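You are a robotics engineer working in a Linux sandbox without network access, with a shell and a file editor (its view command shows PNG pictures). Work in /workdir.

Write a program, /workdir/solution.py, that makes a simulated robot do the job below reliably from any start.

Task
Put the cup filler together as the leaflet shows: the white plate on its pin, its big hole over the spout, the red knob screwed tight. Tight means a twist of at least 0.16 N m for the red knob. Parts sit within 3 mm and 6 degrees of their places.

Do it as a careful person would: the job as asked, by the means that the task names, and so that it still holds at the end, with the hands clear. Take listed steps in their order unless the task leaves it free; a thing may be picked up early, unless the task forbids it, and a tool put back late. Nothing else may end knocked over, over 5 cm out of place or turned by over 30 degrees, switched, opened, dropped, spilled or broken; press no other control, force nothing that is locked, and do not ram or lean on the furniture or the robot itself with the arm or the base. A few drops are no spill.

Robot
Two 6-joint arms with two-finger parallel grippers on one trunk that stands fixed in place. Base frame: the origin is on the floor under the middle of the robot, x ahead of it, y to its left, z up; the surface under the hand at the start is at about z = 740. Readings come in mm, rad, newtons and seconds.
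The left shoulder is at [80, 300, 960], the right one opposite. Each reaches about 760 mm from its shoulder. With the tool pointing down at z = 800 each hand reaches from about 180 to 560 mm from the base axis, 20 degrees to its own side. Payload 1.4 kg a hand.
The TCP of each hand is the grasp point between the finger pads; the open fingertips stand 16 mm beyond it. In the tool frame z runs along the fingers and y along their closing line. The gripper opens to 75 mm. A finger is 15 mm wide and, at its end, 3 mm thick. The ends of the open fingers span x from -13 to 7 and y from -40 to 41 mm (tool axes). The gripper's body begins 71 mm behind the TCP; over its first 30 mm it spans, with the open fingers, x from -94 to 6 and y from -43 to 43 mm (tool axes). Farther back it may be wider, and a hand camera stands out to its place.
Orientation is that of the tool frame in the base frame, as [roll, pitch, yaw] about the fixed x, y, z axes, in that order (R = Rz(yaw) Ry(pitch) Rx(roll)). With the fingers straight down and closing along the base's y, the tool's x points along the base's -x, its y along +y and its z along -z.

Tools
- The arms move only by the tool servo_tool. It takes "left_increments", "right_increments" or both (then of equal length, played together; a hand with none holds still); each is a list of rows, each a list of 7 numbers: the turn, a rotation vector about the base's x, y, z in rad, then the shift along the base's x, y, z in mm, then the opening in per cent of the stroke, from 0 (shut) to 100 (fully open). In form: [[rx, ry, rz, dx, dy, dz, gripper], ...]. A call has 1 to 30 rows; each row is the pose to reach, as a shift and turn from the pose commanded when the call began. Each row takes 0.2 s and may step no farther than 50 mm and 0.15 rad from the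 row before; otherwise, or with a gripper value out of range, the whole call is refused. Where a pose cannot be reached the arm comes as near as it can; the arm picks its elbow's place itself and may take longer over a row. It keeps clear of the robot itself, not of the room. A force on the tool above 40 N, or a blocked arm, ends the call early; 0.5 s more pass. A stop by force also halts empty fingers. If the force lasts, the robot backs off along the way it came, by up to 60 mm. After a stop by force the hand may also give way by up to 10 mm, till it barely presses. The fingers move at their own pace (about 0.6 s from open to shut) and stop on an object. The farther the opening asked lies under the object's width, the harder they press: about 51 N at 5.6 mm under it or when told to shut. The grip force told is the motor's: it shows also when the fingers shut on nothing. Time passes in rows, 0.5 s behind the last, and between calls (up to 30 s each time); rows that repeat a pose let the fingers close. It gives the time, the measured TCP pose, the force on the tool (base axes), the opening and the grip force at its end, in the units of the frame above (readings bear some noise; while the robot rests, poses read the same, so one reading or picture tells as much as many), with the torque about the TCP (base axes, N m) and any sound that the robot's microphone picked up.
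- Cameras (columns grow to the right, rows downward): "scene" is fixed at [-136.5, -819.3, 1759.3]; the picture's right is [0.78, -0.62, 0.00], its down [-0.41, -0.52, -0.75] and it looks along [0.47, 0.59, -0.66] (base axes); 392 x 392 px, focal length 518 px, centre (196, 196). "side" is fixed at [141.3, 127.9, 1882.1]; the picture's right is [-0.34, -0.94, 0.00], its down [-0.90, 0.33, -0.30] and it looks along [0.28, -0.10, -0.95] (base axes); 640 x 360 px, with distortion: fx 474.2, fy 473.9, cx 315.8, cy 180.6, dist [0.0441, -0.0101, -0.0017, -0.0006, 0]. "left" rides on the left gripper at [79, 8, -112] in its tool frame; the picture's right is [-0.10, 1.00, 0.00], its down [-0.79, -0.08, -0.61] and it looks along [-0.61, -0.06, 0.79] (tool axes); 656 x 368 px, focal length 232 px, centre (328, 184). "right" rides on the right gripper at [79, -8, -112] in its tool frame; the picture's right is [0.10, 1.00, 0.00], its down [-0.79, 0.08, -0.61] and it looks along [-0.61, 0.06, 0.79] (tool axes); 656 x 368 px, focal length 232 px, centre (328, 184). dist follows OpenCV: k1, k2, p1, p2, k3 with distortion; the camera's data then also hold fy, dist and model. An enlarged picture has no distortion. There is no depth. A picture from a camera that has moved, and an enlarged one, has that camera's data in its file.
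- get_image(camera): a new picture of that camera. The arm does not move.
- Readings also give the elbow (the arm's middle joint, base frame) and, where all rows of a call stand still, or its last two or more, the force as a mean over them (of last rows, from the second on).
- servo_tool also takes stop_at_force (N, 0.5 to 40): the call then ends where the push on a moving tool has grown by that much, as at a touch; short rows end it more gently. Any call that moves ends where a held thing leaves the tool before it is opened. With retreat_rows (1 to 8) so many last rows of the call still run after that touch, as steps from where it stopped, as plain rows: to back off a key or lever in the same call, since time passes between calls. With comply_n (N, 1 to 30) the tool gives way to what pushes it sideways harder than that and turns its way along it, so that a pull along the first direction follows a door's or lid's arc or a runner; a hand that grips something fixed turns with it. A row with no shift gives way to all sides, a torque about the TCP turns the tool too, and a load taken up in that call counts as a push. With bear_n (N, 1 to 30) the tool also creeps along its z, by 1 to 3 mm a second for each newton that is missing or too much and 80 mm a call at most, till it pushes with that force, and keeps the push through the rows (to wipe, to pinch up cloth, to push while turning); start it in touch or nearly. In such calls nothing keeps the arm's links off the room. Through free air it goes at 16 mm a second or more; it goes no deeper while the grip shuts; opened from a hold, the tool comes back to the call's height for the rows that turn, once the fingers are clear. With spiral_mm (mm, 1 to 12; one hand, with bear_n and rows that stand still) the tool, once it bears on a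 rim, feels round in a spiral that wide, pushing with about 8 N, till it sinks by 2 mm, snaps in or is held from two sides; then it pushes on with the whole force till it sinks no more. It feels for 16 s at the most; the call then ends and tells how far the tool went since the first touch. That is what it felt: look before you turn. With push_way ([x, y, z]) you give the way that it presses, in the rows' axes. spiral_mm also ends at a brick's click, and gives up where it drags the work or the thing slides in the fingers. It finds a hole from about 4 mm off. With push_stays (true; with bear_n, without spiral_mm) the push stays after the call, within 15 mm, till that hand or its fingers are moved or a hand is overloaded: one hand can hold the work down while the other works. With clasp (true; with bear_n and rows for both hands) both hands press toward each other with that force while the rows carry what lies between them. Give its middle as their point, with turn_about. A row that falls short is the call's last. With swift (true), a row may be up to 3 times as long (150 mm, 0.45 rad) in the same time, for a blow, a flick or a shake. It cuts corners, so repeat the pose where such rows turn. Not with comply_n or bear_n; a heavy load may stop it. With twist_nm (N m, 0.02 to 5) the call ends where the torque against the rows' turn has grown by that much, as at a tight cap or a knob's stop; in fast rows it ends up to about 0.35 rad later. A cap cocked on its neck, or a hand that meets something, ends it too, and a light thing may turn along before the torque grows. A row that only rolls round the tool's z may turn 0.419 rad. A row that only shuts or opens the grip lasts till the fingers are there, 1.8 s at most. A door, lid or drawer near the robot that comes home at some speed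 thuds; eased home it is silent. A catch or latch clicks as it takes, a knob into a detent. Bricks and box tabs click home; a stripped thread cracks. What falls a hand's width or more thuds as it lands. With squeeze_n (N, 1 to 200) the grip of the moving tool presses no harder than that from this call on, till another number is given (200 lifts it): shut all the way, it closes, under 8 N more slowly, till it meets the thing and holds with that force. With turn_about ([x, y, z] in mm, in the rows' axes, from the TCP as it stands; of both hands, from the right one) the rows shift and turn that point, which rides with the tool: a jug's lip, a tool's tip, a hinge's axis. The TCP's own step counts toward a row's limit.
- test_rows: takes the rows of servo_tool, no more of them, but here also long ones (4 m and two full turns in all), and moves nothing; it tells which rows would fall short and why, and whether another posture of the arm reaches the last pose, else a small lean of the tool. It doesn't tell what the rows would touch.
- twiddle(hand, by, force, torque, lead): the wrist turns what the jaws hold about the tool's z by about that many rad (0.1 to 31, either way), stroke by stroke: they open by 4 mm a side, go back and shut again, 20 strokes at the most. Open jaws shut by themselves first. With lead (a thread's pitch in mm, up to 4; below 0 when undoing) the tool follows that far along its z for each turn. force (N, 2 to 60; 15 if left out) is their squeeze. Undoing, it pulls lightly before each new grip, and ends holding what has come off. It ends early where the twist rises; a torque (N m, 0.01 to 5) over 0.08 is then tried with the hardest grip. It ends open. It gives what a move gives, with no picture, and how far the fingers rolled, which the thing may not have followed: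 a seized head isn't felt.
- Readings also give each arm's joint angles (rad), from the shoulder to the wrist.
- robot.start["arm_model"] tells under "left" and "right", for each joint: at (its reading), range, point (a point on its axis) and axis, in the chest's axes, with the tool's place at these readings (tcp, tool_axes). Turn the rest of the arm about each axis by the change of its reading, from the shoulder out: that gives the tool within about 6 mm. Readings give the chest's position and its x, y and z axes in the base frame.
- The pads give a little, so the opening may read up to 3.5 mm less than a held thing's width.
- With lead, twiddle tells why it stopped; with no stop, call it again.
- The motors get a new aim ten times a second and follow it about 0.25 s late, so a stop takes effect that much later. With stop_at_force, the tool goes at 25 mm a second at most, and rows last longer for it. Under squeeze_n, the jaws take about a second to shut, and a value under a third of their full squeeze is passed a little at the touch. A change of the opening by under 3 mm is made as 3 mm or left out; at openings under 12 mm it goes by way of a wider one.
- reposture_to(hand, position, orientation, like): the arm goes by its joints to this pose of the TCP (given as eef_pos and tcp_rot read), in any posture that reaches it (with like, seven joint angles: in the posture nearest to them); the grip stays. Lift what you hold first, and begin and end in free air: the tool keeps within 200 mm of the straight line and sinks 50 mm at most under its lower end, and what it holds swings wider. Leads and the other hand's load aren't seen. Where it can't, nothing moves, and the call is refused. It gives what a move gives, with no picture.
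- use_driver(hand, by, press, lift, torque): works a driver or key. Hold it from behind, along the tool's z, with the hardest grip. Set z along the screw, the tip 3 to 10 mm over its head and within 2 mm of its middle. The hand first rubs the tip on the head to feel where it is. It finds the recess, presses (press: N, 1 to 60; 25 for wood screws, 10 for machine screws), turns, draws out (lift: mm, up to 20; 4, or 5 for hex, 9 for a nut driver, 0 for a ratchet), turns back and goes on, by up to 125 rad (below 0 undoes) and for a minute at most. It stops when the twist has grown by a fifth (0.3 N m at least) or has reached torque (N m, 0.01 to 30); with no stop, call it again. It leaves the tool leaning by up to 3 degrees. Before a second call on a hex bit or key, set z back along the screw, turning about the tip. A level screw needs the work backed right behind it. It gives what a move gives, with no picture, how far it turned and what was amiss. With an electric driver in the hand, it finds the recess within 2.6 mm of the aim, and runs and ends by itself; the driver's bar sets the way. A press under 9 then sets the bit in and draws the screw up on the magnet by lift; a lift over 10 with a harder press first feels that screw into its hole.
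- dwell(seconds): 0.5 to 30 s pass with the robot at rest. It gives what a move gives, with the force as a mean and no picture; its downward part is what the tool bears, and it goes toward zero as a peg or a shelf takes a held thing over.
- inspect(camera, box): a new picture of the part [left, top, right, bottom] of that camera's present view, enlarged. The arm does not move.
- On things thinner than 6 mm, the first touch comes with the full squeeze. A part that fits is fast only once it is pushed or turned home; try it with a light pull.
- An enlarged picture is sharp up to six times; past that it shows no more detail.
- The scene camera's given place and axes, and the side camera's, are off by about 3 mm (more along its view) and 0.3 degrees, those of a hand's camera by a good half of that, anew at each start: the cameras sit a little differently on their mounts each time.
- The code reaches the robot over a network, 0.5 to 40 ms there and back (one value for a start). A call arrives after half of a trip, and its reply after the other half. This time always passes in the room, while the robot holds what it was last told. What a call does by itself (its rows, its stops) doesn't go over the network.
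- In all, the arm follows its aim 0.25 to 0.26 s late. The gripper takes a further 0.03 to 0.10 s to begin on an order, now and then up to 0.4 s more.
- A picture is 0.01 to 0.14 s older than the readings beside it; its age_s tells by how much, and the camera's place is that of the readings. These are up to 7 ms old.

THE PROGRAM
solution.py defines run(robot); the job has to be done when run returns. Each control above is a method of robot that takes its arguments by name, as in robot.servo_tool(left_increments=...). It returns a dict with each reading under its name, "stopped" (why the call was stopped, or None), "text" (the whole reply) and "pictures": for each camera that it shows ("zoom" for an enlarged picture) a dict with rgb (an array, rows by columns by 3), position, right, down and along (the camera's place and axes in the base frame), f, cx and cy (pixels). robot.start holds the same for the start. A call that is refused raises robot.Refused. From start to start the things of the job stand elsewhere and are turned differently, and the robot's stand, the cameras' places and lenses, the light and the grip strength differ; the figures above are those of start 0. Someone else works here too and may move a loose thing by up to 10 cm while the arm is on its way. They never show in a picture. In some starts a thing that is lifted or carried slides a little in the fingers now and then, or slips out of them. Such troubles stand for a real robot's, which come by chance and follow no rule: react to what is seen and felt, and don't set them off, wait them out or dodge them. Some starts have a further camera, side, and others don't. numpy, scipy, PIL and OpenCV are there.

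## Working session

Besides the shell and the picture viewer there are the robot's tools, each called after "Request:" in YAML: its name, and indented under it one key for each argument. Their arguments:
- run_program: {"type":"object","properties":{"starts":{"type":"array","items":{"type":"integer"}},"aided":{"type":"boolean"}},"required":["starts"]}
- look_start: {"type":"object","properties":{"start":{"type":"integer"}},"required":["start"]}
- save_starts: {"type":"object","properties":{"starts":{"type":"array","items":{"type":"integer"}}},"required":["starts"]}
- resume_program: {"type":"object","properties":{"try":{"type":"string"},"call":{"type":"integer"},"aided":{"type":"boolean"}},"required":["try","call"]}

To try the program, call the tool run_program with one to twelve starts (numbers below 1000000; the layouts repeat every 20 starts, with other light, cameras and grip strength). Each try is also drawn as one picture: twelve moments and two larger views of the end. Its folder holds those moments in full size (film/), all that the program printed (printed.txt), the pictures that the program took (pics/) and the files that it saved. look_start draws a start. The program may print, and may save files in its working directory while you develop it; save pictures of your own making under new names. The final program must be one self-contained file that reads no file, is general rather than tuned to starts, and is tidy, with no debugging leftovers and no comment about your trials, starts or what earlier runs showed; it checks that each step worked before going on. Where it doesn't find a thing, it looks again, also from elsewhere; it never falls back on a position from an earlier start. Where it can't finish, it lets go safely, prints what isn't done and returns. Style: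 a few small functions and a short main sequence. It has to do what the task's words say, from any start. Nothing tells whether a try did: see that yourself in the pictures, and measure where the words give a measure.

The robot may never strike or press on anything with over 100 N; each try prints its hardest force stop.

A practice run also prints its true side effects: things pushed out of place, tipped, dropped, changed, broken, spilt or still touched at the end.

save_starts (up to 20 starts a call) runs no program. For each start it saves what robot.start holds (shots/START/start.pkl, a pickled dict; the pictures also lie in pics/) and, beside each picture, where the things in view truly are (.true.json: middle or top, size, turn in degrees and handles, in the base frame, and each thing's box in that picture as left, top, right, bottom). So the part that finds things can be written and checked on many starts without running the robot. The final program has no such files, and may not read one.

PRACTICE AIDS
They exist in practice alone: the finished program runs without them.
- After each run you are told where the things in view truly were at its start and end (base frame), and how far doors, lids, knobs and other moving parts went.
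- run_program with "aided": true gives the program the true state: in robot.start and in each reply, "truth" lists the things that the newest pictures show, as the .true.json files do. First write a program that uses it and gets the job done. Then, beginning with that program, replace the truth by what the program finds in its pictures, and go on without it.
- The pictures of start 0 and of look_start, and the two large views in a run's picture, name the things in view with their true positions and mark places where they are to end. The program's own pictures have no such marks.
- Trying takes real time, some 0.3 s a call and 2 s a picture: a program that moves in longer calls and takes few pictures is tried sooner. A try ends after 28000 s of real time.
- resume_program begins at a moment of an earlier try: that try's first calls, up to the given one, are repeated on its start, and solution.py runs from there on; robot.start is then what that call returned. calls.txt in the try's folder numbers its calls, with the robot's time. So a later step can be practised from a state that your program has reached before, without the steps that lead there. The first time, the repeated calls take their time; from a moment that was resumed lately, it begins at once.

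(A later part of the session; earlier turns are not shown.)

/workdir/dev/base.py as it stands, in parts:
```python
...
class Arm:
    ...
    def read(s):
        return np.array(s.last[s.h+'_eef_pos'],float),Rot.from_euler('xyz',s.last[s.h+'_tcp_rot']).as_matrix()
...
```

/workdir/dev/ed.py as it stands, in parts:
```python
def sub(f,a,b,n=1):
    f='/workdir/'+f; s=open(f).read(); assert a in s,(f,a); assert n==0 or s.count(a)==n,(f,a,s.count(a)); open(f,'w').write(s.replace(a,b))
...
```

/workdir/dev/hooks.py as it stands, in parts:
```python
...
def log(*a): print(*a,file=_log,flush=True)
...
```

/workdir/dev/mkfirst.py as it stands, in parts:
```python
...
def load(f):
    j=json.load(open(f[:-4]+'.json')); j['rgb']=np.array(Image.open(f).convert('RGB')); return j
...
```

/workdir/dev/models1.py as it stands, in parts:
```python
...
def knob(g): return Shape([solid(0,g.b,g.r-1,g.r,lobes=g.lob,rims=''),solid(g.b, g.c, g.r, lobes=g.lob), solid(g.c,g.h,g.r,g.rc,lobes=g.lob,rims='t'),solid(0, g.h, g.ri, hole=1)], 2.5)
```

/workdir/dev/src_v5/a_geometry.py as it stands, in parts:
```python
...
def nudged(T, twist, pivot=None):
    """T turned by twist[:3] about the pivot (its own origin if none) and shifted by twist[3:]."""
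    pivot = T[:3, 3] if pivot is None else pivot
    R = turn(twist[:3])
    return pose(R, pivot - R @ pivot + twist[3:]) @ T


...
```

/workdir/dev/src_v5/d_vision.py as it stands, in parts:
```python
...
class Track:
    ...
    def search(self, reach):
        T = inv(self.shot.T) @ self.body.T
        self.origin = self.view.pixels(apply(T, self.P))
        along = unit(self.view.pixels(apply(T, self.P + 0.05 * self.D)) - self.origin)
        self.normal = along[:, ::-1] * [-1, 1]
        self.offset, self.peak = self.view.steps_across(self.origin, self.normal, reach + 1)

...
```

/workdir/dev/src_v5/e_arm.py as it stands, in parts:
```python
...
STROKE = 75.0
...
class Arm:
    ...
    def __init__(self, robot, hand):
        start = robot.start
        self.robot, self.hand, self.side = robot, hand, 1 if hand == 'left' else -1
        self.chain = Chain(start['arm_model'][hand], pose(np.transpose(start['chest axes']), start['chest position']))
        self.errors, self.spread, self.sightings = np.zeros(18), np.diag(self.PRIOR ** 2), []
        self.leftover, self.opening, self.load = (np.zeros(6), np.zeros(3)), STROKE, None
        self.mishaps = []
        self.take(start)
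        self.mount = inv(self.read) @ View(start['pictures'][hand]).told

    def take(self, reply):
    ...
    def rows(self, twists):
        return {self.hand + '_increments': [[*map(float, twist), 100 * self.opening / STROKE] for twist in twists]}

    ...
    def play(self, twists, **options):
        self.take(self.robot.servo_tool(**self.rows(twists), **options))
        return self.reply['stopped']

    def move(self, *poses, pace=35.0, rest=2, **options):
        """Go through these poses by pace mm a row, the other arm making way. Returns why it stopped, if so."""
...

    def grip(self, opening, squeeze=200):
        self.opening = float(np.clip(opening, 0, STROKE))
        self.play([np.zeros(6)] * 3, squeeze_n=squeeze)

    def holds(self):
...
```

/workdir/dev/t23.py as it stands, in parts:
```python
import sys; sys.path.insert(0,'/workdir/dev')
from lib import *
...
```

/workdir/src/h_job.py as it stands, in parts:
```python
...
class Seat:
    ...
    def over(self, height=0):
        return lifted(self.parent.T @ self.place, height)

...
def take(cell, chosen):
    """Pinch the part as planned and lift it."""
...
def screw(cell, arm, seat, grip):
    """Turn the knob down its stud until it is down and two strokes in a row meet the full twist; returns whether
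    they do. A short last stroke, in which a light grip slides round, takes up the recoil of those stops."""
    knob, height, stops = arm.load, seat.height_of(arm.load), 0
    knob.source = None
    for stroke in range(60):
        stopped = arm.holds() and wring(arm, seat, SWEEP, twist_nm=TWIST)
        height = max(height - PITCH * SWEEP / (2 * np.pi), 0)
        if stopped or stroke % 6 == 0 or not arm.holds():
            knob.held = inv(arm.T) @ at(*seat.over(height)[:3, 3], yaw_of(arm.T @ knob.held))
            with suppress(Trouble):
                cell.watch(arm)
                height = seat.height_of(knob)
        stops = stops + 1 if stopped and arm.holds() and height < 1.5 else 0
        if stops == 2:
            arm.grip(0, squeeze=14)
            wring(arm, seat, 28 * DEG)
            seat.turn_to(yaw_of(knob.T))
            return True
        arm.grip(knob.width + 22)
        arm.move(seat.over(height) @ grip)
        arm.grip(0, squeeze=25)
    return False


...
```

View /workdir/runs/033_start153/v017.jpg

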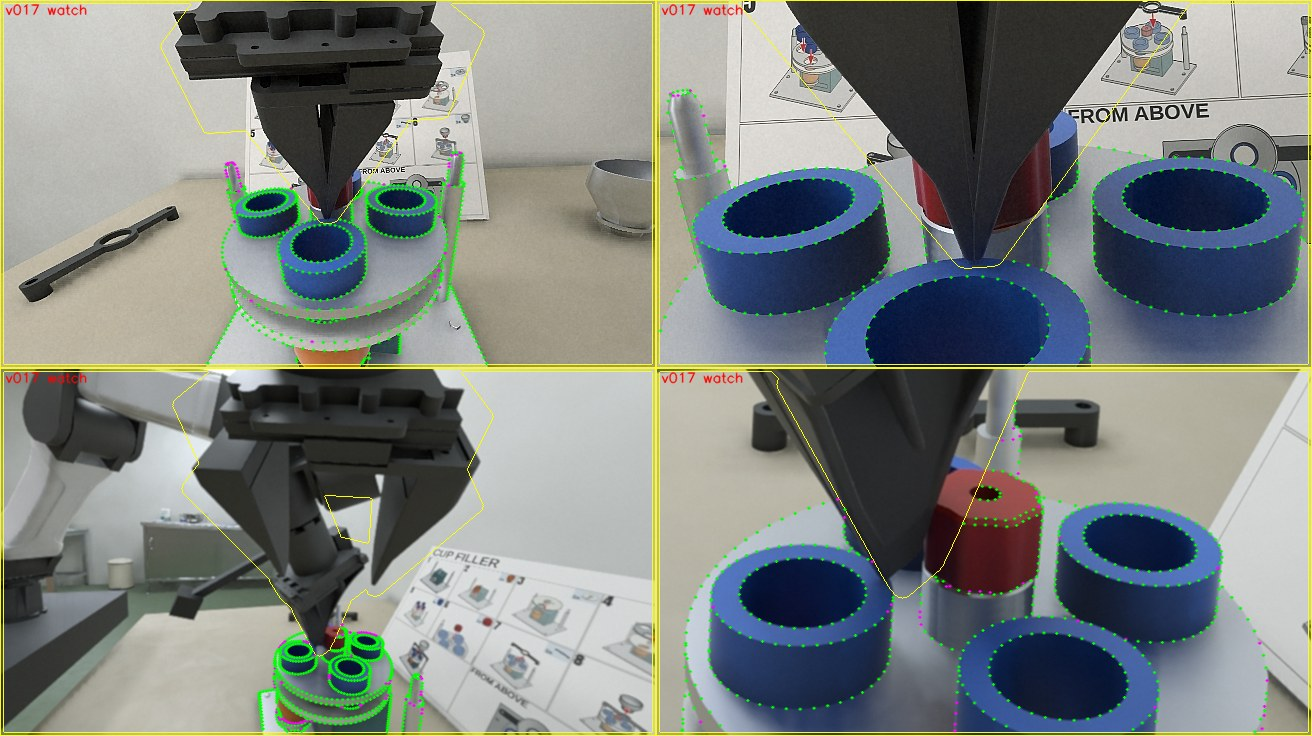

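```bash
cd /workdir && cat > dev/t33.py <<'E'
import re,sys,numpy as np
num=lambda s:np.array([float(x) for x in s.replace(',',' ').split()])
np.set_printoptions(precision=1,suppress=True,linewidth=200,sign=' ')
off=np.zeros(3); a,b=int(sys.argv[2]),int(sys.argv[3])
for l in open(f'/workdir/runs/{sys.argv[1]}/log.txt'):
    m=re.match(r'    #(\d+) l (n\d+) by w\[(.*?)\] d\[(.*?)\] at \[(.*?)\] lag \[(.*?)\] F\[(.*?)\] M\[(.*?)\] gap ([\d.]+)',l)
    if not m: continue
    off-=num(m[6])
    if a<=int(m[1])<=b: print(m[1],m[2],f'{num(m[3])[2]:5.0f}','gap',m[9],'lag',num(m[6]),'cum',off,'F',num(m[7]),'STOP' if 'stopped in' in l else '', 'REACH' if 'out of reach' in l else '')
E
python3 dev/t33.py 033_start153 1 216
```

```text
3 n16    44 gap 42.6 lag [ 1.5 -1.6  0.1] cum [-1.5  1.6 -0.1] F [ 1.6 -0.2  0.8]  
9 n12   -32 gap 48.6 lag [ 0.3  0.5  1.5] cum [-1.8  1.1 -1.6] F [-1.   0.   0.9]  
12 n5    -3 gap 48.6 lag [-1.8  0.4 -1. ] cum [ 0.   0.7 -0.6] F [-1.7 -1.   0.9]  
15 n5     0 gap 48.6 lag [ 0.8  0.2  0. ] cum [-0.8  0.5 -0.6] F [-1.6  0.5  1.3]  
18 n3     0 gap 30.3 lag [ 0.1  0.3  0.1] cum [-0.9  0.2 -0.7] F [-1.   0.2  0.3]  
19 n5     0 gap 30.3 lag [-0.5  0.  -0.1] cum [-0.4  0.2 -0.6] F [ 0.5 -0.4 -1.6]  
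20 n27    70 gap 30.3 lag [-0.8  0.5 -0.5] cum [ 0.4 -0.3 -0.1] F [-1.9  1.5 -1.4]  
26 n4     2 gap 30.3 lag [-0.7 -0.9  1. ] cum [ 1.1  0.6 -1.1] F [-0.1  0.8  0.4]  
31 n3     0 gap 30.3 lag [ 0.6  0.2 -1.4] cum [ 0.5  0.4  0.3] F [ 1.7 -1.   0. ]  
36 n3    -0 gap 30.3 lag [ 0.9  0.   0.8] cum [-0.4  0.4 -0.5] F [-1.8  1.5 -0.8]  
41 n3     0 gap 30.3 lag [ 0.3 -0.3 -0.4] cum [-0.7  0.7 -0.1] F [ 2.3 -1.8  0.5]  
46 n3     0 gap 30.3 lag [ 0.3 -0.3  1.5] cum [-1.   1.  -1.6] F [-2.2  1.8 -1. ]  
51 n6    -0 gap 30.3 lag [-0.3 -0.4  0.4] cum [-0.7  1.4 -2. ] F [ 3.3 -3.3  5.6]  
56 n18   -90 gap 30.3 lag [ 0.6 -0.7  0. ] cum [-1.3  2.1 -2. ] F [-3.3  1.1 -1.3]  
61 n3     0 gap 52.2 lag [-0.3  0.5 -1. ] cum [-1.   1.6 -1. ] F [-1.5 -0.3 -0.5]  
62 n16    88 gap 52.2 lag [ 0.9  1.3  0.8] cum [-1.9  0.3 -1.8] F [-5.4  4.6 -1.8]  
63 n3     0 gap 30.9 lag [ 0.  -2.5 -0.1] cum [-1.9  2.8 -1.7] F [ 2.2 -2.   1.9]  
64 n18   -90 gap 30.9 lag [ 1.3  0.7  0.1] cum [-3.2  2.1 -1.8] F [-0.3 -1.6 -0.4]  
65 n3     0 gap 51.9 lag [-1.2  0.4 -0.3] cum [-2.   1.7 -1.5] F [-0.7 -0.1  0.2]  
66 n17    90 gap 51.9 lag [-1.   1.4  0.1] cum [-1.   0.3 -1.6] F [-2.5  2.9 -0.6]  
67 n3     0 gap 30.9 lag [ 1.3 -3.  -0.1] cum [-2.3  3.3 -1.5] F [-1.9  1.9  0.3]  
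68 n18   -90 gap 30.9 lag [ 1.4  0.7  0.1] cum [-3.7  2.6 -1.6] F [-3.4  0.3 -2.5]  
69 n3     0 gap 51.9 lag [-0.7  0.6 -0.4] cum [-3.   2.  -1.2] F [ 1.5  0.1  0.3]  
70 n17    90 gap 51.9 lag [-1.4  1.1  0.4] cum [-1.6  0.9 -1.6] F [-3.1  1.6 -0.8]  
71 n3     0 gap 30.9 lag [ 0.7 -2.2  0. ] cum [-2.3  3.1 -1.6] F [ 2.3 -2.9  2.2]  
72 n18   -90 gap 30.9 lag [ 0.8  1.3 -0.1] cum [-3.1  1.8 -1.5] F [-3.6  0.7 -1.1]  
73 n3     0 gap 51.9 lag [-0.9  0.4 -1. ] cum [-2.2  1.4 -0.5] F [ 2.5 -1.2  0.1]  
74 n17    90 gap 51.9 lag [-0.7  0.8  1.6] cum [-1.5  0.6 -2.1] F [-2.4  1.5 -0.2]  
75 n3     0 gap 30.6 lag [ 0.5 -2.5  0.1] cum [-2.   3.1 -2.2] F [ 2.6 -1.2  2.9]  
76 n18   -90 gap 30.6 lag [ 1.3  1.  -0.2] cum [-3.3  2.1 -2. ] F [-3.8  0.3  0.2]  
77 n3     0 gap 51.6 lag [-2.2  1.5 -2.6] cum [-1.1  0.6  0.6] F [-0.5 -0.2 -0.7]  
78 n17    90 gap 51.6 lag [-0.   0.1  2.7] cum [-1.1  0.5 -2.1] F [-3.   1.8  0.6]  
79 n3     0 gap 30.3 lag [ 0.4 -2.3 -0.5] cum [-1.5  2.8 -1.6] F [ 4.4 -3.9  4.4]  
80 n18   -90 gap 30.3 lag [ 2.1  0.5 -0.1] cum [-3.6  2.3 -1.5] F [ 0.2 -1.   1.2]  
81 n3     0 gap 52.5 lag [-0.3  0.4 -0.5] cum [-3.3  1.9 -1. ] F [ 1.3 -0.4  0.2]  
82 n17    90 gap 52.5 lag [-2.   1.2  0.3] cum [-1.3  0.7 -1.3] F [-3.2  2.3 -1. ]  
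83 n3     0 gap 30.3 lag [ 1.3 -2.1 -1. ] cum [-2.6  2.8 -0.3] F [ 3.3 -2.5  0.3]  
84 n18   -90 gap 29.4 lag [ 0.3  1.6 -0. ] cum [-2.9  1.2 -0.3] F [-3.3  0.3 -0.2]  
89 n3     0 gap 52.2 lag [-1.8  0.7  0.2] cum [-1.1  0.5 -0.5] F [ 0.8  0.2  0.8]  
90 n17    90 gap 52.2 lag [-0.6 -0.2 -0.1] cum [-0.5  0.7 -0.4] F [-2.3  1.9 -0.7]  
91 n3     0 gap 29.4 lag [ 0.6 -2.1 -0.4] cum [-1.1  2.8  0. ] F [-1.8  1.6  0. ]  
92 n18   -90 gap 29.1 lag [ 1.4 -1.  -0.3] cum [-2.5  3.8  0.3] F [-2.5 -1.3 -4.6]  
93 n3     0 gap 51.9 lag [ 0.4  0.1 -0.2] cum [-2.9  3.7  0.5] F [-2.1 -0.2 -0.2]  
94 n17    89 gap 51.9 lag [-1.   2.5  2.3] cum [-1.9  1.2 -1.8] F [-3.1  2.  -1.3]  
95 n3     0 gap 29.1 lag [ 1.3 -4.3 -1. ] cum [-3.2  5.5 -0.8] F [-3.4  2.  -0.4]  
96 n18   -90 gap 29.1 lag [ 1.  -0.6 -0.1] cum [-4.2  6.1 -0.7] F [-1.1 -2.5  0. ]  
97 n3     0 gap 52.2 lag [-3.   3.4 -0.8] cum [-1.2  2.7  0.1] F [-1.6 -0.8 -2.2]  
98 n17    91 gap 52.2 lag [ 0.5  2.   0.8] cum [-1.7  0.7 -0.7] F [-3.6  2.5 -1.4]  
99 n3     0 gap 29.1 lag [ 1.9 -2.8  0.7] cum [-3.6  3.5 -1.4] F [-1.6  1.  -0.3]  
100 n18   -90 gap 29.1 lag [ 0.5 -0.4 -0.3] cum [-4.1  3.9 -1.1] F [-2.5 -2.1 -2.8]  
101 n3     0 gap 52.2 lag [-2.4  2.3 -0.7] cum [-1.7  1.6 -0.4] F [-2.   0.3 -1.6]  
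102 n17    90 gap 52.2 lag [ 0.3  1.9  2. ] cum [-2.  -0.3 -2.4] F [-2.6  2.3 -1.8]  
103 n3     0 gap 29.1 lag [ 0.6 -3.9 -1.7] cum [-2.6  3.6 -0.7] F [-1.  -0.2  0.4]  
104 n18   -90 gap 29.1 lag [ 1.5 -0.7 -0.1] cum [-4.1  4.3 -0.6] F [-2.3 -2.  -0.2]  
105 n3     0 gap 52.2 lag [-2.6  2.2 -0.2] cum [-1.5  2.1 -0.4] F [-1.  -0.2 -0.9]  
106 n17    90 gap 52.2 lag [ 0.1  1.7  1.1] cum [-1.6  0.4 -1.5] F [-2.5  2.6 -0.1]  
107 n3     0 gap 29.1 lag [ 1.7 -2.8 -0.5] cum [-3.3  3.2 -1. ] F [ 3.1 -3.3  2.3]  
108 n18   -90 gap 29.1 lag [ 0.3 -0.6  0.3] cum [-3.6  3.8 -1.3] F [-1.4 -2.1 -2.9]  
109 n3     0 gap 51.9 lag [ 0.  -0.8 -0.2] cum [-3.6  4.6 -1.1] F [ 0.1 -0.1  0. ]  
110 n17    89 gap 51.9 lag [-2.3  4.3  0.3] cum [-1.3  0.3 -1.4] F [-2.6  1.1  0.2]  
111 n3     0 gap 29.1 lag [ 2.  -5.1  0.1] cum [-3.3  5.4 -1.5] F [-2.6  1.4  0.6]  
112 n18   -90 gap 28.8 lag [-0.1 -0.2 -0.2] cum [-3.2  5.6 -1.3] F [-2.6 -1.9 -3.7]  
117 n3     0 gap 51.9 lag [ 0.4  0.  -0.2] cum [-3.6  5.6 -1.1] F [-2.2  0.2  0. ]  
118 n17    90 gap 51.9 lag [-2.3  4.3  0.8] cum [-1.3  1.3 -1.9] F [-3.7  2.5 -0.2]  
119 n3     0 gap 29.1 lag [ 3.  -5.3  0.6] cum [-4.3  6.6 -2.5] F [ 1.8 -3.1  0.3]  
120 n18   -90 gap 28.8 lag [-0.1 -0.6 -0.2] cum [-4.2  7.2 -2.3] F [-1.4 -1.  -2.8]  
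121 n3     0 gap 51.9 lag [ 0.3 -0.7 -0.5] cum [-4.5  7.9 -1.8] F [-0.2  0.9 -0.8]  
122 n17    90 gap 51.9 lag [-3.7  6.9 -1.3] cum [-0.8  1.  -0.5] F [-5.9  4.1 -1. ]  
123 n3     0 gap 29.4 lag [ 2.9 -7.8  1.6] cum [-3.7  8.8 -2.1] F [ 3.8 -4.7  1.3]  
124 n18   -90 gap 28.8 lag [ 0.2 -0.1  0.2] cum [-3.9  8.9 -2.3] F [ 6.4 -5.5 -0.5]  
125 n3     0 gap 51.9 lag [ 0.  -0.9  0. ] cum [-3.9  9.8 -2.3] F [-3.2  0.4 -1.1]  
126 n17    91 gap 51.9 lag [-3.3  7.3 -1. ] cum [-0.6  2.5 -1.3] F [-2.2  1.6 -0.5]  
127 n3     0 gap 29.4 lag [ 4.2 -8.   0.5] cum [-4.8 10.5 -1.8] F [-2.9 -0.1  0.1]  
128 n18   -90 gap 29.1 lag [ 0.2  0.8  0.1] cum [-5.   9.7 -1.9] F [-3.8 -3.5 -3.5]  
129 n3     0 gap 51.9 lag [-0.6 -0.9 -1. ] cum [-4.4 10.6 -0.9] F [ 3.1 -1.6  0.8]  
130 n17    90 gap 51.9 lag [-3.3  7.7 -0.1] cum [-1.1  2.9 -0.8] F [-2.5  1.1 -0.9]  
131 n3     0 gap 29.4 lag [ 3.3 -8.4  0.7] cum [-4.4 11.3 -1.5] F [-1.9 -0.5 -0.5]  
132 n18   -90 gap 28.8 lag [ 0.1  0.8  0.3] cum [-4.5 10.5 -1.8] F [ 1.9 -5.   0. ]  
133 n3     0 gap 51.9 lag [-1.2 -1.1 -1. ] cum [-3.3 11.6 -0.8] F [ 3.9 -1.2 -0.6]  
134 n17    90 gap 51.9 lag [-3.   8.5  0.2] cum [-0.3  3.1 -1. ] F [-3.7  2.4 -1.6]  
135 n3     0 gap 29.1 lag [ 3.8 -8.9  0.1] cum [-4.1 12.  -1.1] F [ 3.6 -4.8  0.9]  
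136 n18   -90 gap 29.1 lag [-0.1  0.5 -0.3] cum [-4.  11.5 -0.8] F [-2.6 -4.2  0.2]  
137 n3     0 gap 51.9 lag [-0.6 -1.  -0.3] cum [-3.4 12.5 -0.5] F [ 2.8 -1.6  1.1]  
138 n17    90 gap 51.9 lag [-3.6  8.1  1.2] cum [ 0.2  4.4 -1.7] F [-3.2  2.3 -1.2]  
139 n3     0 gap 29.4 lag [ 3.3 -8.8  0.2] cum [-3.1 13.2 -1.9] F [ 2.8 -5.2  3.5]  
140 n18   -90 gap 28.8 lag [ 0.1  1.6  0.3] cum [-3.2 11.6 -2.2] F [-2.3 -5.3 -0.3]  
145 n3     0 gap 51.9 lag [-0.3 -2.   0.1] cum [-2.9 13.6 -2.3] F [-1.9 -0.3 -0.3]  
146 n17    90 gap 52.2 lag [-6.5  6.5 -2.7] cum [ 3.6  7.1  0.4] F [ 0.3 -3.  -0.6]  
147 n3     0 gap 30.9 lag [ 6.2 -7.5  1.1] cum [-2.6 14.6 -0.7] F [-2.4 -3.7  0.6]  
148 n18   -90 gap 29.1 lag [-0.5  1.  -0. ] cum [-2.1 13.6 -0.7] F [-4.8 -4.1 -0.9]  
149 n3     0 gap 51.9 lag [-0.4 -2.1  0. ] cum [-1.7 15.7 -0.7] F [-2.1 -0.1 -0.5]  REACH
150 n17    90 gap 52.2 lag [-6.7  7.1 -2.7] cum [ 5.   8.6  2. ] F [-2.3 -1.3 -1.5]  
151 n3     0 gap 29.7 lag [ 6.5 -7.7  2.2] cum [-1.5 16.3 -0.2] F [-1.6 -3.7 -0.5]  
152 n18   -90 gap 29.1 lag [ 0.2 -0.   0.4] cum [-1.7 16.3 -0.6] F [-2.5 -7.8 -5.1]  
153 n3     0 gap 51.9 lag [-0.4 14.1 -1.9] cum [-1.3  2.2  1.3] F [ 2.1 -1.3 -1.4]  
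154 n17    89 gap 51.9 lag [ 0.6  2.1  3.6] cum [-1.9  0.1 -2.3] F [-2.5  2.  -0.6]  
155 n3     0 gap 30.0 lag [ 1.6 -4.7 -1. ] cum [-3.5  4.8 -1.3] F [-2.8  1.9  0.1]  
156 n18   -90 gap 29.1 lag [ 1.6 -2.   0.2] cum [-5.1  6.8 -1.5] F [-1.5 -3.4 -0.5]  
157 n3     0 gap 52.2 lag [-4.   5.5 -0.6] cum [-1.1  1.3 -0.9] F [-1.1  0.7 -1.4]  
158 n17    90 gap 52.2 lag [ 0.2  0.7  0.6] cum [-1.3  0.6 -1.5] F [-3.2  3.4 -0.7]  
159 n3     0 gap 29.1 lag [ 1.6 -3.4 -0.2] cum [-2.9  4.  -1.3] F [-1.3  2.   0.2]  
160 n18   -90 gap 29.1 lag [ 1.7 -3.2  0.2] cum [-4.6  7.2 -1.5] F [-1.8 -3.2  0. ]  
161 n3     0 gap 52.2 lag [-2.3  3.9 -0.5] cum [-2.3  3.3 -1. ] F [-1.8  0.2 -1.2]  
162 n17    90 gap 52.2 lag [-1.4  2.7  0.1] cum [-0.9  0.6 -1.1] F [-2.3  2.4 -1.1]  
163 n3     0 gap 29.1 lag [ 2.6 -4.8  0.1] cum [-3.5  5.4 -1.2] F [ 3.6 -3.6  0.7]  
164 n18   -90 gap 29.1 lag [ 1.1 -2.9 -0.1] cum [-4.6  8.3 -1.1] F [ 4.6 -4.4 -0.7]  
165 n3     0 gap 52.2 lag [ 0.  -1.2 -0.8] cum [-4.6  9.5 -0.3] F [-1.1  0.1 -1.2]  
166 n17    90 gap 52.2 lag [-3.5  6.5  0.5] cum [-1.1  3.  -0.8] F [-2.   1.9 -2.1]  
167 n3     0 gap 29.4 lag [ 3.5 -8.1  0.7] cum [-4.6 11.1 -1.5] F [ 3.4 -4.7  2.5]  
168 n18   -90 gap 29.1 lag [ 0.8 -1.3  0.2] cum [-5.4 12.4 -1.7] F [-2.3 -5.5 -1.3]  
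173 n3     0 gap 51.9 lag [-1.  -1.2 -0.6] cum [-4.4 13.6 -1.1] F [ 2.7 -1.5  0.6]  REACH
174 n17    91 gap 52.2 lag [-8.4  6.3 -1.6] cum [ 4.   7.3  0.5] F [-4.   0.2 -0.7]  
175 n3     0 gap 31.2 lag [ 4.7 -8.4  0.4] cum [-0.7 15.7  0.1] F [ 1.9 -4.9  0.4]  
176 n18   -90 gap 29.1 lag [ 0.3  2.4  0. ] cum [-1.  13.3  0.1] F [-2.8 -6.  -2. ]  
177 n3     0 gap 52.2 lag [-0.1 -1.8  0.6] cum [-0.9 15.1 -0.5] F [-2.   0.8 -1.3]  
178 n17    90 gap 51.9 lag [-25.8  17.6  -2.7] cum [24.9 -2.5  2.2] F [-5.9 -3.1  7. ]  
179 n3     0 gap 0.0 lag [  5.5 -17.9  -1. ] cum [ 19.4  15.4   3.2] F [-10.6  -2.9   1.6]  
184 n3     0 gap 51.9 lag [-7.  23.5  1.4] cum [26.4 -8.1  1.8] F [-10.2   2.9   6.2]  
185 n4     1 gap 51.0 lag [-26.   21.1  -3.6] cum [ 52.4 -29.2   5.4] F [-18.2   3.8  21.2]  
186 n3     0 gap 0.0 lag [  6.7 -23.6  -2.9] cum [45.7 -5.6  8.3] F [-19.9   0.3  12.4]  
191 n3     0 gap 52.2 lag [44.9 -6.3  9.7] cum [ 0.8  0.7 -1.4] F [-2.7  1.4  0. ]  
192 n3    -1 gap 52.2 lag [ 2.3  0.5 -1.7] cum [-1.5  0.2  0.3] F [ 3.4 -2.5  0.6]  
193 n3     0 gap 29.4 lag [ 1.  -2.2  0.5] cum [-2.5  2.4 -0.2] F [ 2.8 -3.1  0.5]  
194 n18   -90 gap 29.4 lag [ 0.6 -6.3 -0.4] cum [-3.1  8.7  0.2] F [ 2.  -1.   1.9] STOP 
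199 n3     0 gap 52.2 lag [ 0.  -0.3  0. ] cum [-3.1  9.   0.2] F [-0.1  0.2 -0.6]  
200 n15    78 gap 52.2 lag [ 0.6  1.8 -0.2] cum [-3.7  7.2  0.4] F [-2.2  2.4 -0.1]  
201 n3     0 gap 30.9 lag [ 0.4 -2.9  1.1] cum [-4.1 10.1 -0.7] F [ 1.6 -2.3  2.6]  
202 n18   -90 gap 29.1 lag [ 1.7 -8.2 -0.9] cum [-5.8 18.3  0.2] F [-0.8  1.7 -0.1] STOP 
207 n3     0 gap 29.4 lag [ 0.2  0.5 -0.1] cum [-6.  17.8  0.3] F [-0.7 -0.4 -0.1]  
208 n18   -28 gap 31.2 lag [ 0.7 -0.3  0.2] cum [-6.7 18.1  0.1] F [-2.7  0.7  0. ]  
209 n3     0 gap 41.1 lag [ 0.3  0.2  0.2] cum [-7.  17.9 -0.1] F [-3.4  0.7 -0.9]  
210 n9     0 gap 41.1 lag [-1.8  1.7 -2.3] cum [-5.2 16.2  2.2] F [ 1.2 -0.9  0. ]  
216 n21    22 gap 41.1 lag [ 0.8 -3.2  1.5] cum [-6.  19.4  0.7] F [ 2.  -0.6  0.3]  
```

```bash
cd /workdir && grep -h "out of reach" runs/033_start153/log.txt | cut -c150-900; grep -c "out of reach" runs/030*/log.txt runs/029*/log.txt | tr '\n' ' '; sed -n 615,632p runs/033_start153/calls.txt | cut -c1-400; python3 - <<'E'
import pickle
d=pickle.load(open('/workdir/runs/033_start153/snap_2.pkl','rb')); print(d['model']['left']['range'])
E
```

```text
 hand out of reach, approached as far as the arm can: row 1 (row 1: the arm can't take that pose from this posture; short by 0.0 mm and 0.052 rad)"]
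and out of reach, approached as far as the arm can: row 1 (row 1: the arm can't take that pose from this posture; short by 0.0 mm and 0.052 rad)"]
runs/030_start146/log.txt:0 runs/030_start147/log.txt:0 runs/030_start148/log.txt:0 runs/030_start149/log.txt:0 runs/030_start150/log.txt:0 runs/030_start151/log.txt:0 runs/030_start152/log.txt:0 runs/030_start153/log.txt:1 runs/030_start31337/log.txt:0 runs/030_start5002/log.txt:0 runs/030_start7013/log.txt:0 runs/030_start90210/log.txt:0 runs/029_start134/log.txt:0 runs/029_start135/log.txt:0 runs/029_start136/log.txt:0 runs/029_start137/log.txt:0 runs/029_start138/log.txt:0 runs/029_start139/log.txt:0 runs/029_start140/log.txt:0 runs/029_start141/log.txt:0 runs/029_start142/log.txt:0 runs/029_start143/log.txt:0 runs/029_start144/log.txt:0 runs/029_start145/log.txt:0 615 852.1 s servo_tool
616 856.2 s servo_tool
617 856.3 s get_image
618 856.3 s get_image
619 857.0 s inspect
620 857.0 s inspect
621 860.0 s servo_tool
622 863.9 s servo_tool
623 866.2 s servo_tool
624 870.4 s servo_tool
625 871.7 s servo_tool
626 875.6 s servo_tool
627 878.0 s servo_tool
628 882.1 s servo_tool
629 883.5 s servo_tool
630 887.4 s servo_tool
631 889.7 s servo_tool
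632 893.9 s servo_tool
[[-2.58309, 3.01942], [-1.53589, 2.05949], [0.0, 0.0], [0.03491, 3.05433], [-1.53589, 1.53589], [0.03491, 3.10669], [-2.05949, 2.05949]]
```

```bash
cd /workdir && cat > solution.py <<'E'
import numpy as np
def show(tag,r): print(tag,*[r['left_'+k] for k in('eef_pos','tcp_rot','joint angles','wrist_force','wrist_torque','finger_gap')],[l for l in r['text'].split('\n') if 'reach' in l])
def run(robot):
    show('start',robot.start)
    print(robot.test_rows(left_increments=[[0,0,0,0,0,0,0]])['text'][:400])
    show('dwell',robot.dwell(seconds=1))
    show('still',robot.servo_tool(left_increments=[[0,0,0,0,0,0,0]]*3))
    show('open',robot.servo_tool(left_increments=[[0,0,0,0,0,0,70]]*3,squeeze_n=200))
    print(robot.test_rows(left_increments=[[0,0,0,0,0,0,70]])['text'][:400])
    show('dwell',robot.dwell(seconds=2))
    show('open',robot.servo_tool(left_increments=[[0,0,0,0,0,0,70]]*3))
    show('up',robot.servo_tool(left_increments=[[0,0,0,0,0,z,70] for z in(3,6,9,9,9)]))
    show('up',robot.servo_tool(left_increments=[[0,0,0,0,0,z,70] for z in(6,12,18,18,18)]))
E
```

```text
(no output)
```

Request:
resume_program:
  try: "033_start153"
  call: 624

```text
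start 153: the program ran to its end; ended at 881 s after 9 calls; force stops 0; side effects: none; picture: runs/034_start153/film.png
truly, at the start (base frame, mm): orange spout middle [412.0, 241.0, 768.0], turned -113.0 degrees; white slide plate middle [601.0, 246.0, 751.0], turned -79.0 degrees; cup wheel middle [557.0, -205.0, 751.0], turned -90.0 degrees; blue dosing cup middle [441.0, -101.0, 758.0], turned -93.0 degrees; blue dosing cup middle [361.0, -104.0, 758.0], turned -112.0 degrees; blue dosing cup middle [331.0, -272.0, 758.0], turned -110.0 degrees; blue dosing cup middle [501.0, -347.0, 758.0], turned -101.0 degrees; black bridge middle [660.0, 427.0, 752.0], turned -10.0 degrees; steel hopper middle [714.0, -346.0, 786.0], turned -69.0 degrees; red knob middle [323.0, 194.0, 750.0], turned -107.0 degrees; blue clamp frame middle [555.0, -540.0, 758.0], turned -90.0 degrees; thumb nut middle [455.0, -580.0, 746.0], turned -90.0 degrees; frame rest middle [555.0, -540.0, 748.0], turned -90.0 degrees
truly, at the end (base frame, mm): orange spout middle [482.0, 39.0, 814.0], turned -114.0 degrees; white slide plate middle [530.0, 41.0, 856.0], turned -90.0 degrees; cup wheel middle [530.0, 40.0, 878.0], turned -90.0 degrees; blue dosing cup middle [481.0, 40.0, 870.0], turned -107.0 degrees; blue dosing cup middle [530.0, 89.0, 870.0], turned -115.0 degrees; blue dosing cup middle [530.0, -8.0, 870.0], turned -112.0 degrees; blue dosing cup middle [579.0, 41.0, 870.0], turned -98.0 degrees; black bridge middle [660.0, 427.0, 752.0], turned -10.0 degrees; steel hopper middle [714.0, -346.0, 786.0], turned -69.0 degrees; red knob middle [530.0, 40.0, 901.0], turned 36.0 degrees; cup filler leaflet middle [828.0, 28.0, 873.0], turned -88.0 degrees
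start [529.1, 54.0, 912.1] [-3.133, 0.628, 1.847] [0.387, 0.792, 0.0, 1.038, 0.895, 1.084, -0.805] [-5.2, -4.1, -0.8] [-0.15, 0.03, 0.08] 29.1 []
every row is in reach
dwell [529.1, 54.0, 912.3] [-3.133, 0.63, 1.847] [0.387, 0.792, 0.0, 1.038, 0.895, 1.084, -0.805] [-2.1, -5.4, -1.0] [-0.16, 0.09, 0.04] 29.1 []
still [529.1, 54.0, 912.3] [-3.133, 0.63, 1.847] [0.387, 0.792, 0.0, 1.038, 0.895, 1.084, -0.805] [-0.6, -4.6, 0.1] [-0.15, 0.12, 0.02] 29.1 []
open [528.6, 52.7, 911.9] [-3.126, 0.635, 1.848] [0.389, 0.792, 0.0, 1.04, 0.894, 1.075, -0.803] [2.3, -1.9, 0.8] [-0.03, 0.04, -0.03] 53.1 ["left hand out of reach, approached as far as the arm can: row 1 (row 1: the arm can't take that pose from this posture; short by 0.0 mm and 0.052 rad)"]
every row is in reach
dwell [528.5, 52.8, 911.9] [-3.126, 0.635, 1.848] [0.389, 0.792, 0.0, 1.04, 0.894, 1.075, -0.803] [2.8, -0.4, 0.2] [-0.06, -0.01, -0.02] 53.1 []
open [528.5, 52.8, 911.9] [-3.126, 0.635, 1.848] [0.389, 0.792, 0.0, 1.04, 0.894, 1.075, -0.803] [1.2, -0.4, 0.4] [-0.02, 0.03, 0.02] 53.1 []
up [528.4, 67.2, 920.5] [-3.133, 0.628, 1.847] [0.363, 0.768, 0.0, 1.047, 0.923, 1.073, -0.831] [-0.5, -1.0, -1.2] [0.0, -0.02, 0.0] 53.1 []
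up [528.0, 67.0, 938.7] [-3.133, 0.63, 1.846] [0.365, 0.768, 0.0, 0.974, 0.997, 1.073, -0.831] [-1.1, 0.1, -1.1] [0.0, -0.02, 0.0] 53.1 []
```

```bash
cd /workdir && cat > dev/t34.py <<'E'
import re,sys,glob,numpy as np,collections
num=lambda s:np.array([float(x) for x in s.replace(',',' ').split()])
np.set_printoptions(precision=1,suppress=True,linewidth=200,sign=' ')
R=collections.defaultdict(list)
for pat in sys.argv[1:]:
  for d in sorted(glob.glob(f'/workdir/runs/{pat}*')):
    L=open(d+'/log.txt').read().split('\n')
    for i,l in enumerate(L):
        if l.startswith('plan'): kind=l.split()[1]
        if l.startswith('  confirm') and re.search(r' d\[.*? 4\d\.\d?\]',L[i-1]):
            lag=lambda l:num(re.search(r'lag \[(.*?)\]',l)[1])
            R[kind].append((*lag(L[i-1]),*lag(L[i-2])))
for k,v in R.items():
    v=np.array(v); n=np.linalg.norm(v[:,:2],axis=1); o=np.linalg.norm(v[:,3:5],axis=1)
    print(k,len(v),'retreat side',np.percentile(n,[50,90,100]),'z',np.percentile(v[:,2],[0,50,100]),'open side',np.percentile(o,[50,90,100]),'z',np.percentile(v[:,5],[0,50,100]))
E
python3 dev/t34.py 029 030; cat src/a_geometry.py | sed -n 1,98p
```

```text
spout 15 retreat side [ 0.9  1.4  1.6] z [-3.6 -2.1  0.1] open side [ 0.6  0.9  1. ] z [-1.7 -0.7  0.5]
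hopper 12 retreat side [ 1.8  2.9  3. ] z [-1.2  2.8  5.5] open side [ 2.2  3.7  4.2] z [ 1.6  3.1  7.1]
knob 3 retreat side [ 1.2  1.3  1.3] z [-0.6  0.1  0.6] open side [ 2.   5.8  6.7] z [-3.1 -1.1 -0.7]
bridge 2 retreat side [ 0.5  0.7  0.8] z [-0.2  0.5  1.1] open side [ 1.1  1.6  1.8] z [ 0.3  1.1  1.9]
plate 6 retreat side [ 1.4  2.8  2.9] z [-1.7 -0.7  0.5] open side [ 1.4  1.6  1.6] z [-0.7 -0.3  0.7]
wheel 4 retreat side [ 1.8  2.8  3.1] z [-1.6  0.6  2.9] open side [ 2.9  4.5  5.1] z [-0.4  1.9  3.2]
cup 22 retreat side [ 1.   1.8  2.6] z [-3.9 -0.5  1.7] open side [ 0.5  1.2  1.7] z [-1.7 -0.4  1.2]
"""Assemble the cup filler: spout, plate, wheel, four cups, knob, bridge, hopper.

The arms' readings are too coarse for the fits, so every move is steered by the hand
cameras: solid models of the machine and its parts are fitted to the edges in the pictures.
Lengths are in mm, angles in rad, poses are 4 x 4 matrices in the base frame.
"""
from collections import namedtuple
from contextlib import suppress
from functools import lru_cache
from itertools import product

import cv2
import numpy as np
from numpy.linalg import inv, norm
from scipy.spatial.transform import Rotation

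DEG = np.pi / 180
UP = np.array([0.0, 0.0, 1.0])


class Trouble(Exception):
    """A step did not work out."""


# ---------------------------------------------------------------- poses

def turn(vector):
    return cv2.Rodrigues(np.asarray(vector, float))[0]


def turn_of(R):
    return Rotation.from_matrix(R[:3, :3]).as_rotvec()


def pose(R=np.eye(3), p=(0, 0, 0)):
    T = np.eye(4)
    T[:3, :3], T[:3, 3] = R, p
    return T


def at(x=0, y=0, z=0, yaw=0):
    return pose(turn([0, 0, yaw]), (x, y, z))


def lifted(T, height):
    return at(z=height) @ T


def apply(T, P):
    return np.asarray(P, float) @ T[:3, :3].T + T[:3, 3]


def placed(poses, P):
    """The points as each of many poses places them."""
    return P @ poses[:, :3, :3].transpose(0, 2, 1) + poses[:, None, :3, 3]


def unit(v):
    return v / np.maximum(norm(v, axis=-1, keepdims=True), 1e-9)


def nudged(T, twist, pivot=None):
    """T turned by twist[:3] about the pivot (its own origin if none) and shifted by twist[3:]."""
    pivot = T[:3, 3] if pivot is None else pivot
    R = turn(twist[:3])
    return pose(R, pivot - R @ pivot + twist[3:]) @ T


def twist_between(A, B):
    """The twist that nudges pose A to pose B."""
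    return np.r_[turn_of(B[:3, :3] @ A[:3, :3].T), B[:3, 3] - A[:3, 3]]


def yaw_of(T):
    return np.arctan2(T[1, 0] - T[0, 1], T[0, 0] + T[1, 1])


def tilt_of(T):
    return np.arccos(np.clip(T[2, 2], -1, 1))


def stands(T):
    return tilt_of(T) < 30 * DEG


def heading_of(T):
    return np.arctan2(-T[0, 1], T[1, 1])


def wrap(angle, period=2 * np.pi):
    return (angle + period / 2) % period - period / 2


def tool(p, heading, lean):
    """A tool pose with a level closing line, whose fingers lean from straight down toward the heading."""
    return pose(turn([0, 0, heading]) @ turn([0, -lean, 0]) @ np.diag([-1.0, 1, -1]), p)
```

```bash
cd /workdir && cat > /tmp/e.py <<'E'
import sys; sys.path.insert(0,'/workdir/dev')
from ed import *
f='src/e_arm.py'
sub(f,"""        self.take(start)
        self.mount =""","""        self.take(start)
        self.ordered = self.read
        self.mount =""")
sub(f,"""        self.take(self.robot.servo_tool(**self.rows(twists), **options))
        return self.reply['stopped']
""","""        self.take(self.robot.servo_tool(**self.rows(twists), **options))
        self.ordered = self.read if self.reply['stopped'] else nudged(self.ordered, twists[-1])
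        return self.reply['stopped']
""")
sub(f,"""    def grip(self, opening, squeeze=200):
        self.opening = float(np.clip(opening, 0, STROKE))
        self.play([np.zeros(6)] * 3, squeeze_n=squeeze)
""","""    def spring_back(self, goal):
        \"\"\"Move on from the pose ordered, not from the one to which something fixed has pulled the shut hand.\"\"\"
        self.read = self.ordered
        self.move(goal)

    def grip(self, opening, squeeze=200):
        self.opening = float(np.clip(opening, 0, STROKE))
        self.ordered = self.ordered if opening else self.read
        self.play([np.zeros(6)] * 3, squeeze_n=squeeze)
""")
f='src/h_job.py'
sub(f,"""        arm.grip(knob.width + 22)
        arm.move(seat.over(height) @ grip)
""","""        arm.grip(knob.width + 16)
        arm.spring_back(seat.over(height) @ grip)
""")
E
python3 /tmp/e.py && python3 dev/rs.py 030_start153 476 dev/go.py && sed -i 's/^BLOB=/STEPS=1\nBLOB=/' solution.py
```

```text
call 476
```

Request:
resume_program:
  try: "030_start153"
  call: 476

```text
start 153: the program ran to its end; ended at 938 s after 186 calls; force stops 0; side effects: none; picture: runs/035_start153/film.png
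truly, at the start (base frame, mm): orange spout middle [412.0, 241.0, 768.0], turned -113.0 degrees; white slide plate middle [601.0, 246.0, 751.0], turned -79.0 degrees; cup wheel middle [557.0, -205.0, 751.0], turned -90.0 degrees; blue dosing cup middle [441.0, -101.0, 758.0], turned -93.0 degrees; blue dosing cup middle [361.0, -104.0, 758.0], turned -112.0 degrees; blue dosing cup middle [331.0, -272.0, 758.0], turned -110.0 degrees; blue dosing cup middle [501.0, -347.0, 758.0], turned -101.0 degrees; black bridge middle [660.0, 427.0, 752.0], turned -10.0 degrees; steel hopper middle [714.0, -346.0, 786.0], turned -69.0 degrees; red knob middle [323.0, 194.0, 750.0], turned -107.0 degrees; blue clamp frame middle [555.0, -540.0, 758.0], turned -90.0 degrees; thumb nut middle [455.0, -580.0, 746.0], turned -90.0 degrees; frame rest middle [555.0, -540.0, 748.0], turned -90.0 degrees
truly, at the end (base frame, mm): orange spout middle [482.0, 39.0, 814.0], turned -114.0 degrees; white slide plate middle [530.0, 41.0, 856.0], turned -90.0 degrees; cup wheel middle [530.0, 40.0, 878.0], turned -90.0 degrees; blue dosing cup middle [481.0, 40.0, 870.0], turned -107.0 degrees; blue dosing cup middle [530.0, 89.0, 870.0], turned -115.0 degrees; blue dosing cup middle [530.0, -8.0, 870.0], turned -112.0 degrees; blue dosing cup middle [579.0, 41.0, 870.0], turned -98.0 degrees; black bridge middle [660.0, 427.0, 752.0], turned -10.0 degrees; steel hopper middle [714.0, -346.0, 786.0], turned -69.0 degrees; red knob middle [530.0, 40.0, 899.0], turned -37.0 degrees; thumb nut middle [455.0, -580.0, 746.0], turned -90.0 degrees; blue clamp frame middle [555.0, -540.0, 758.0], turned -90.0 degrees; frame rest middle [555.0, -540.0, 748.0], turned -90.0 degrees
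```

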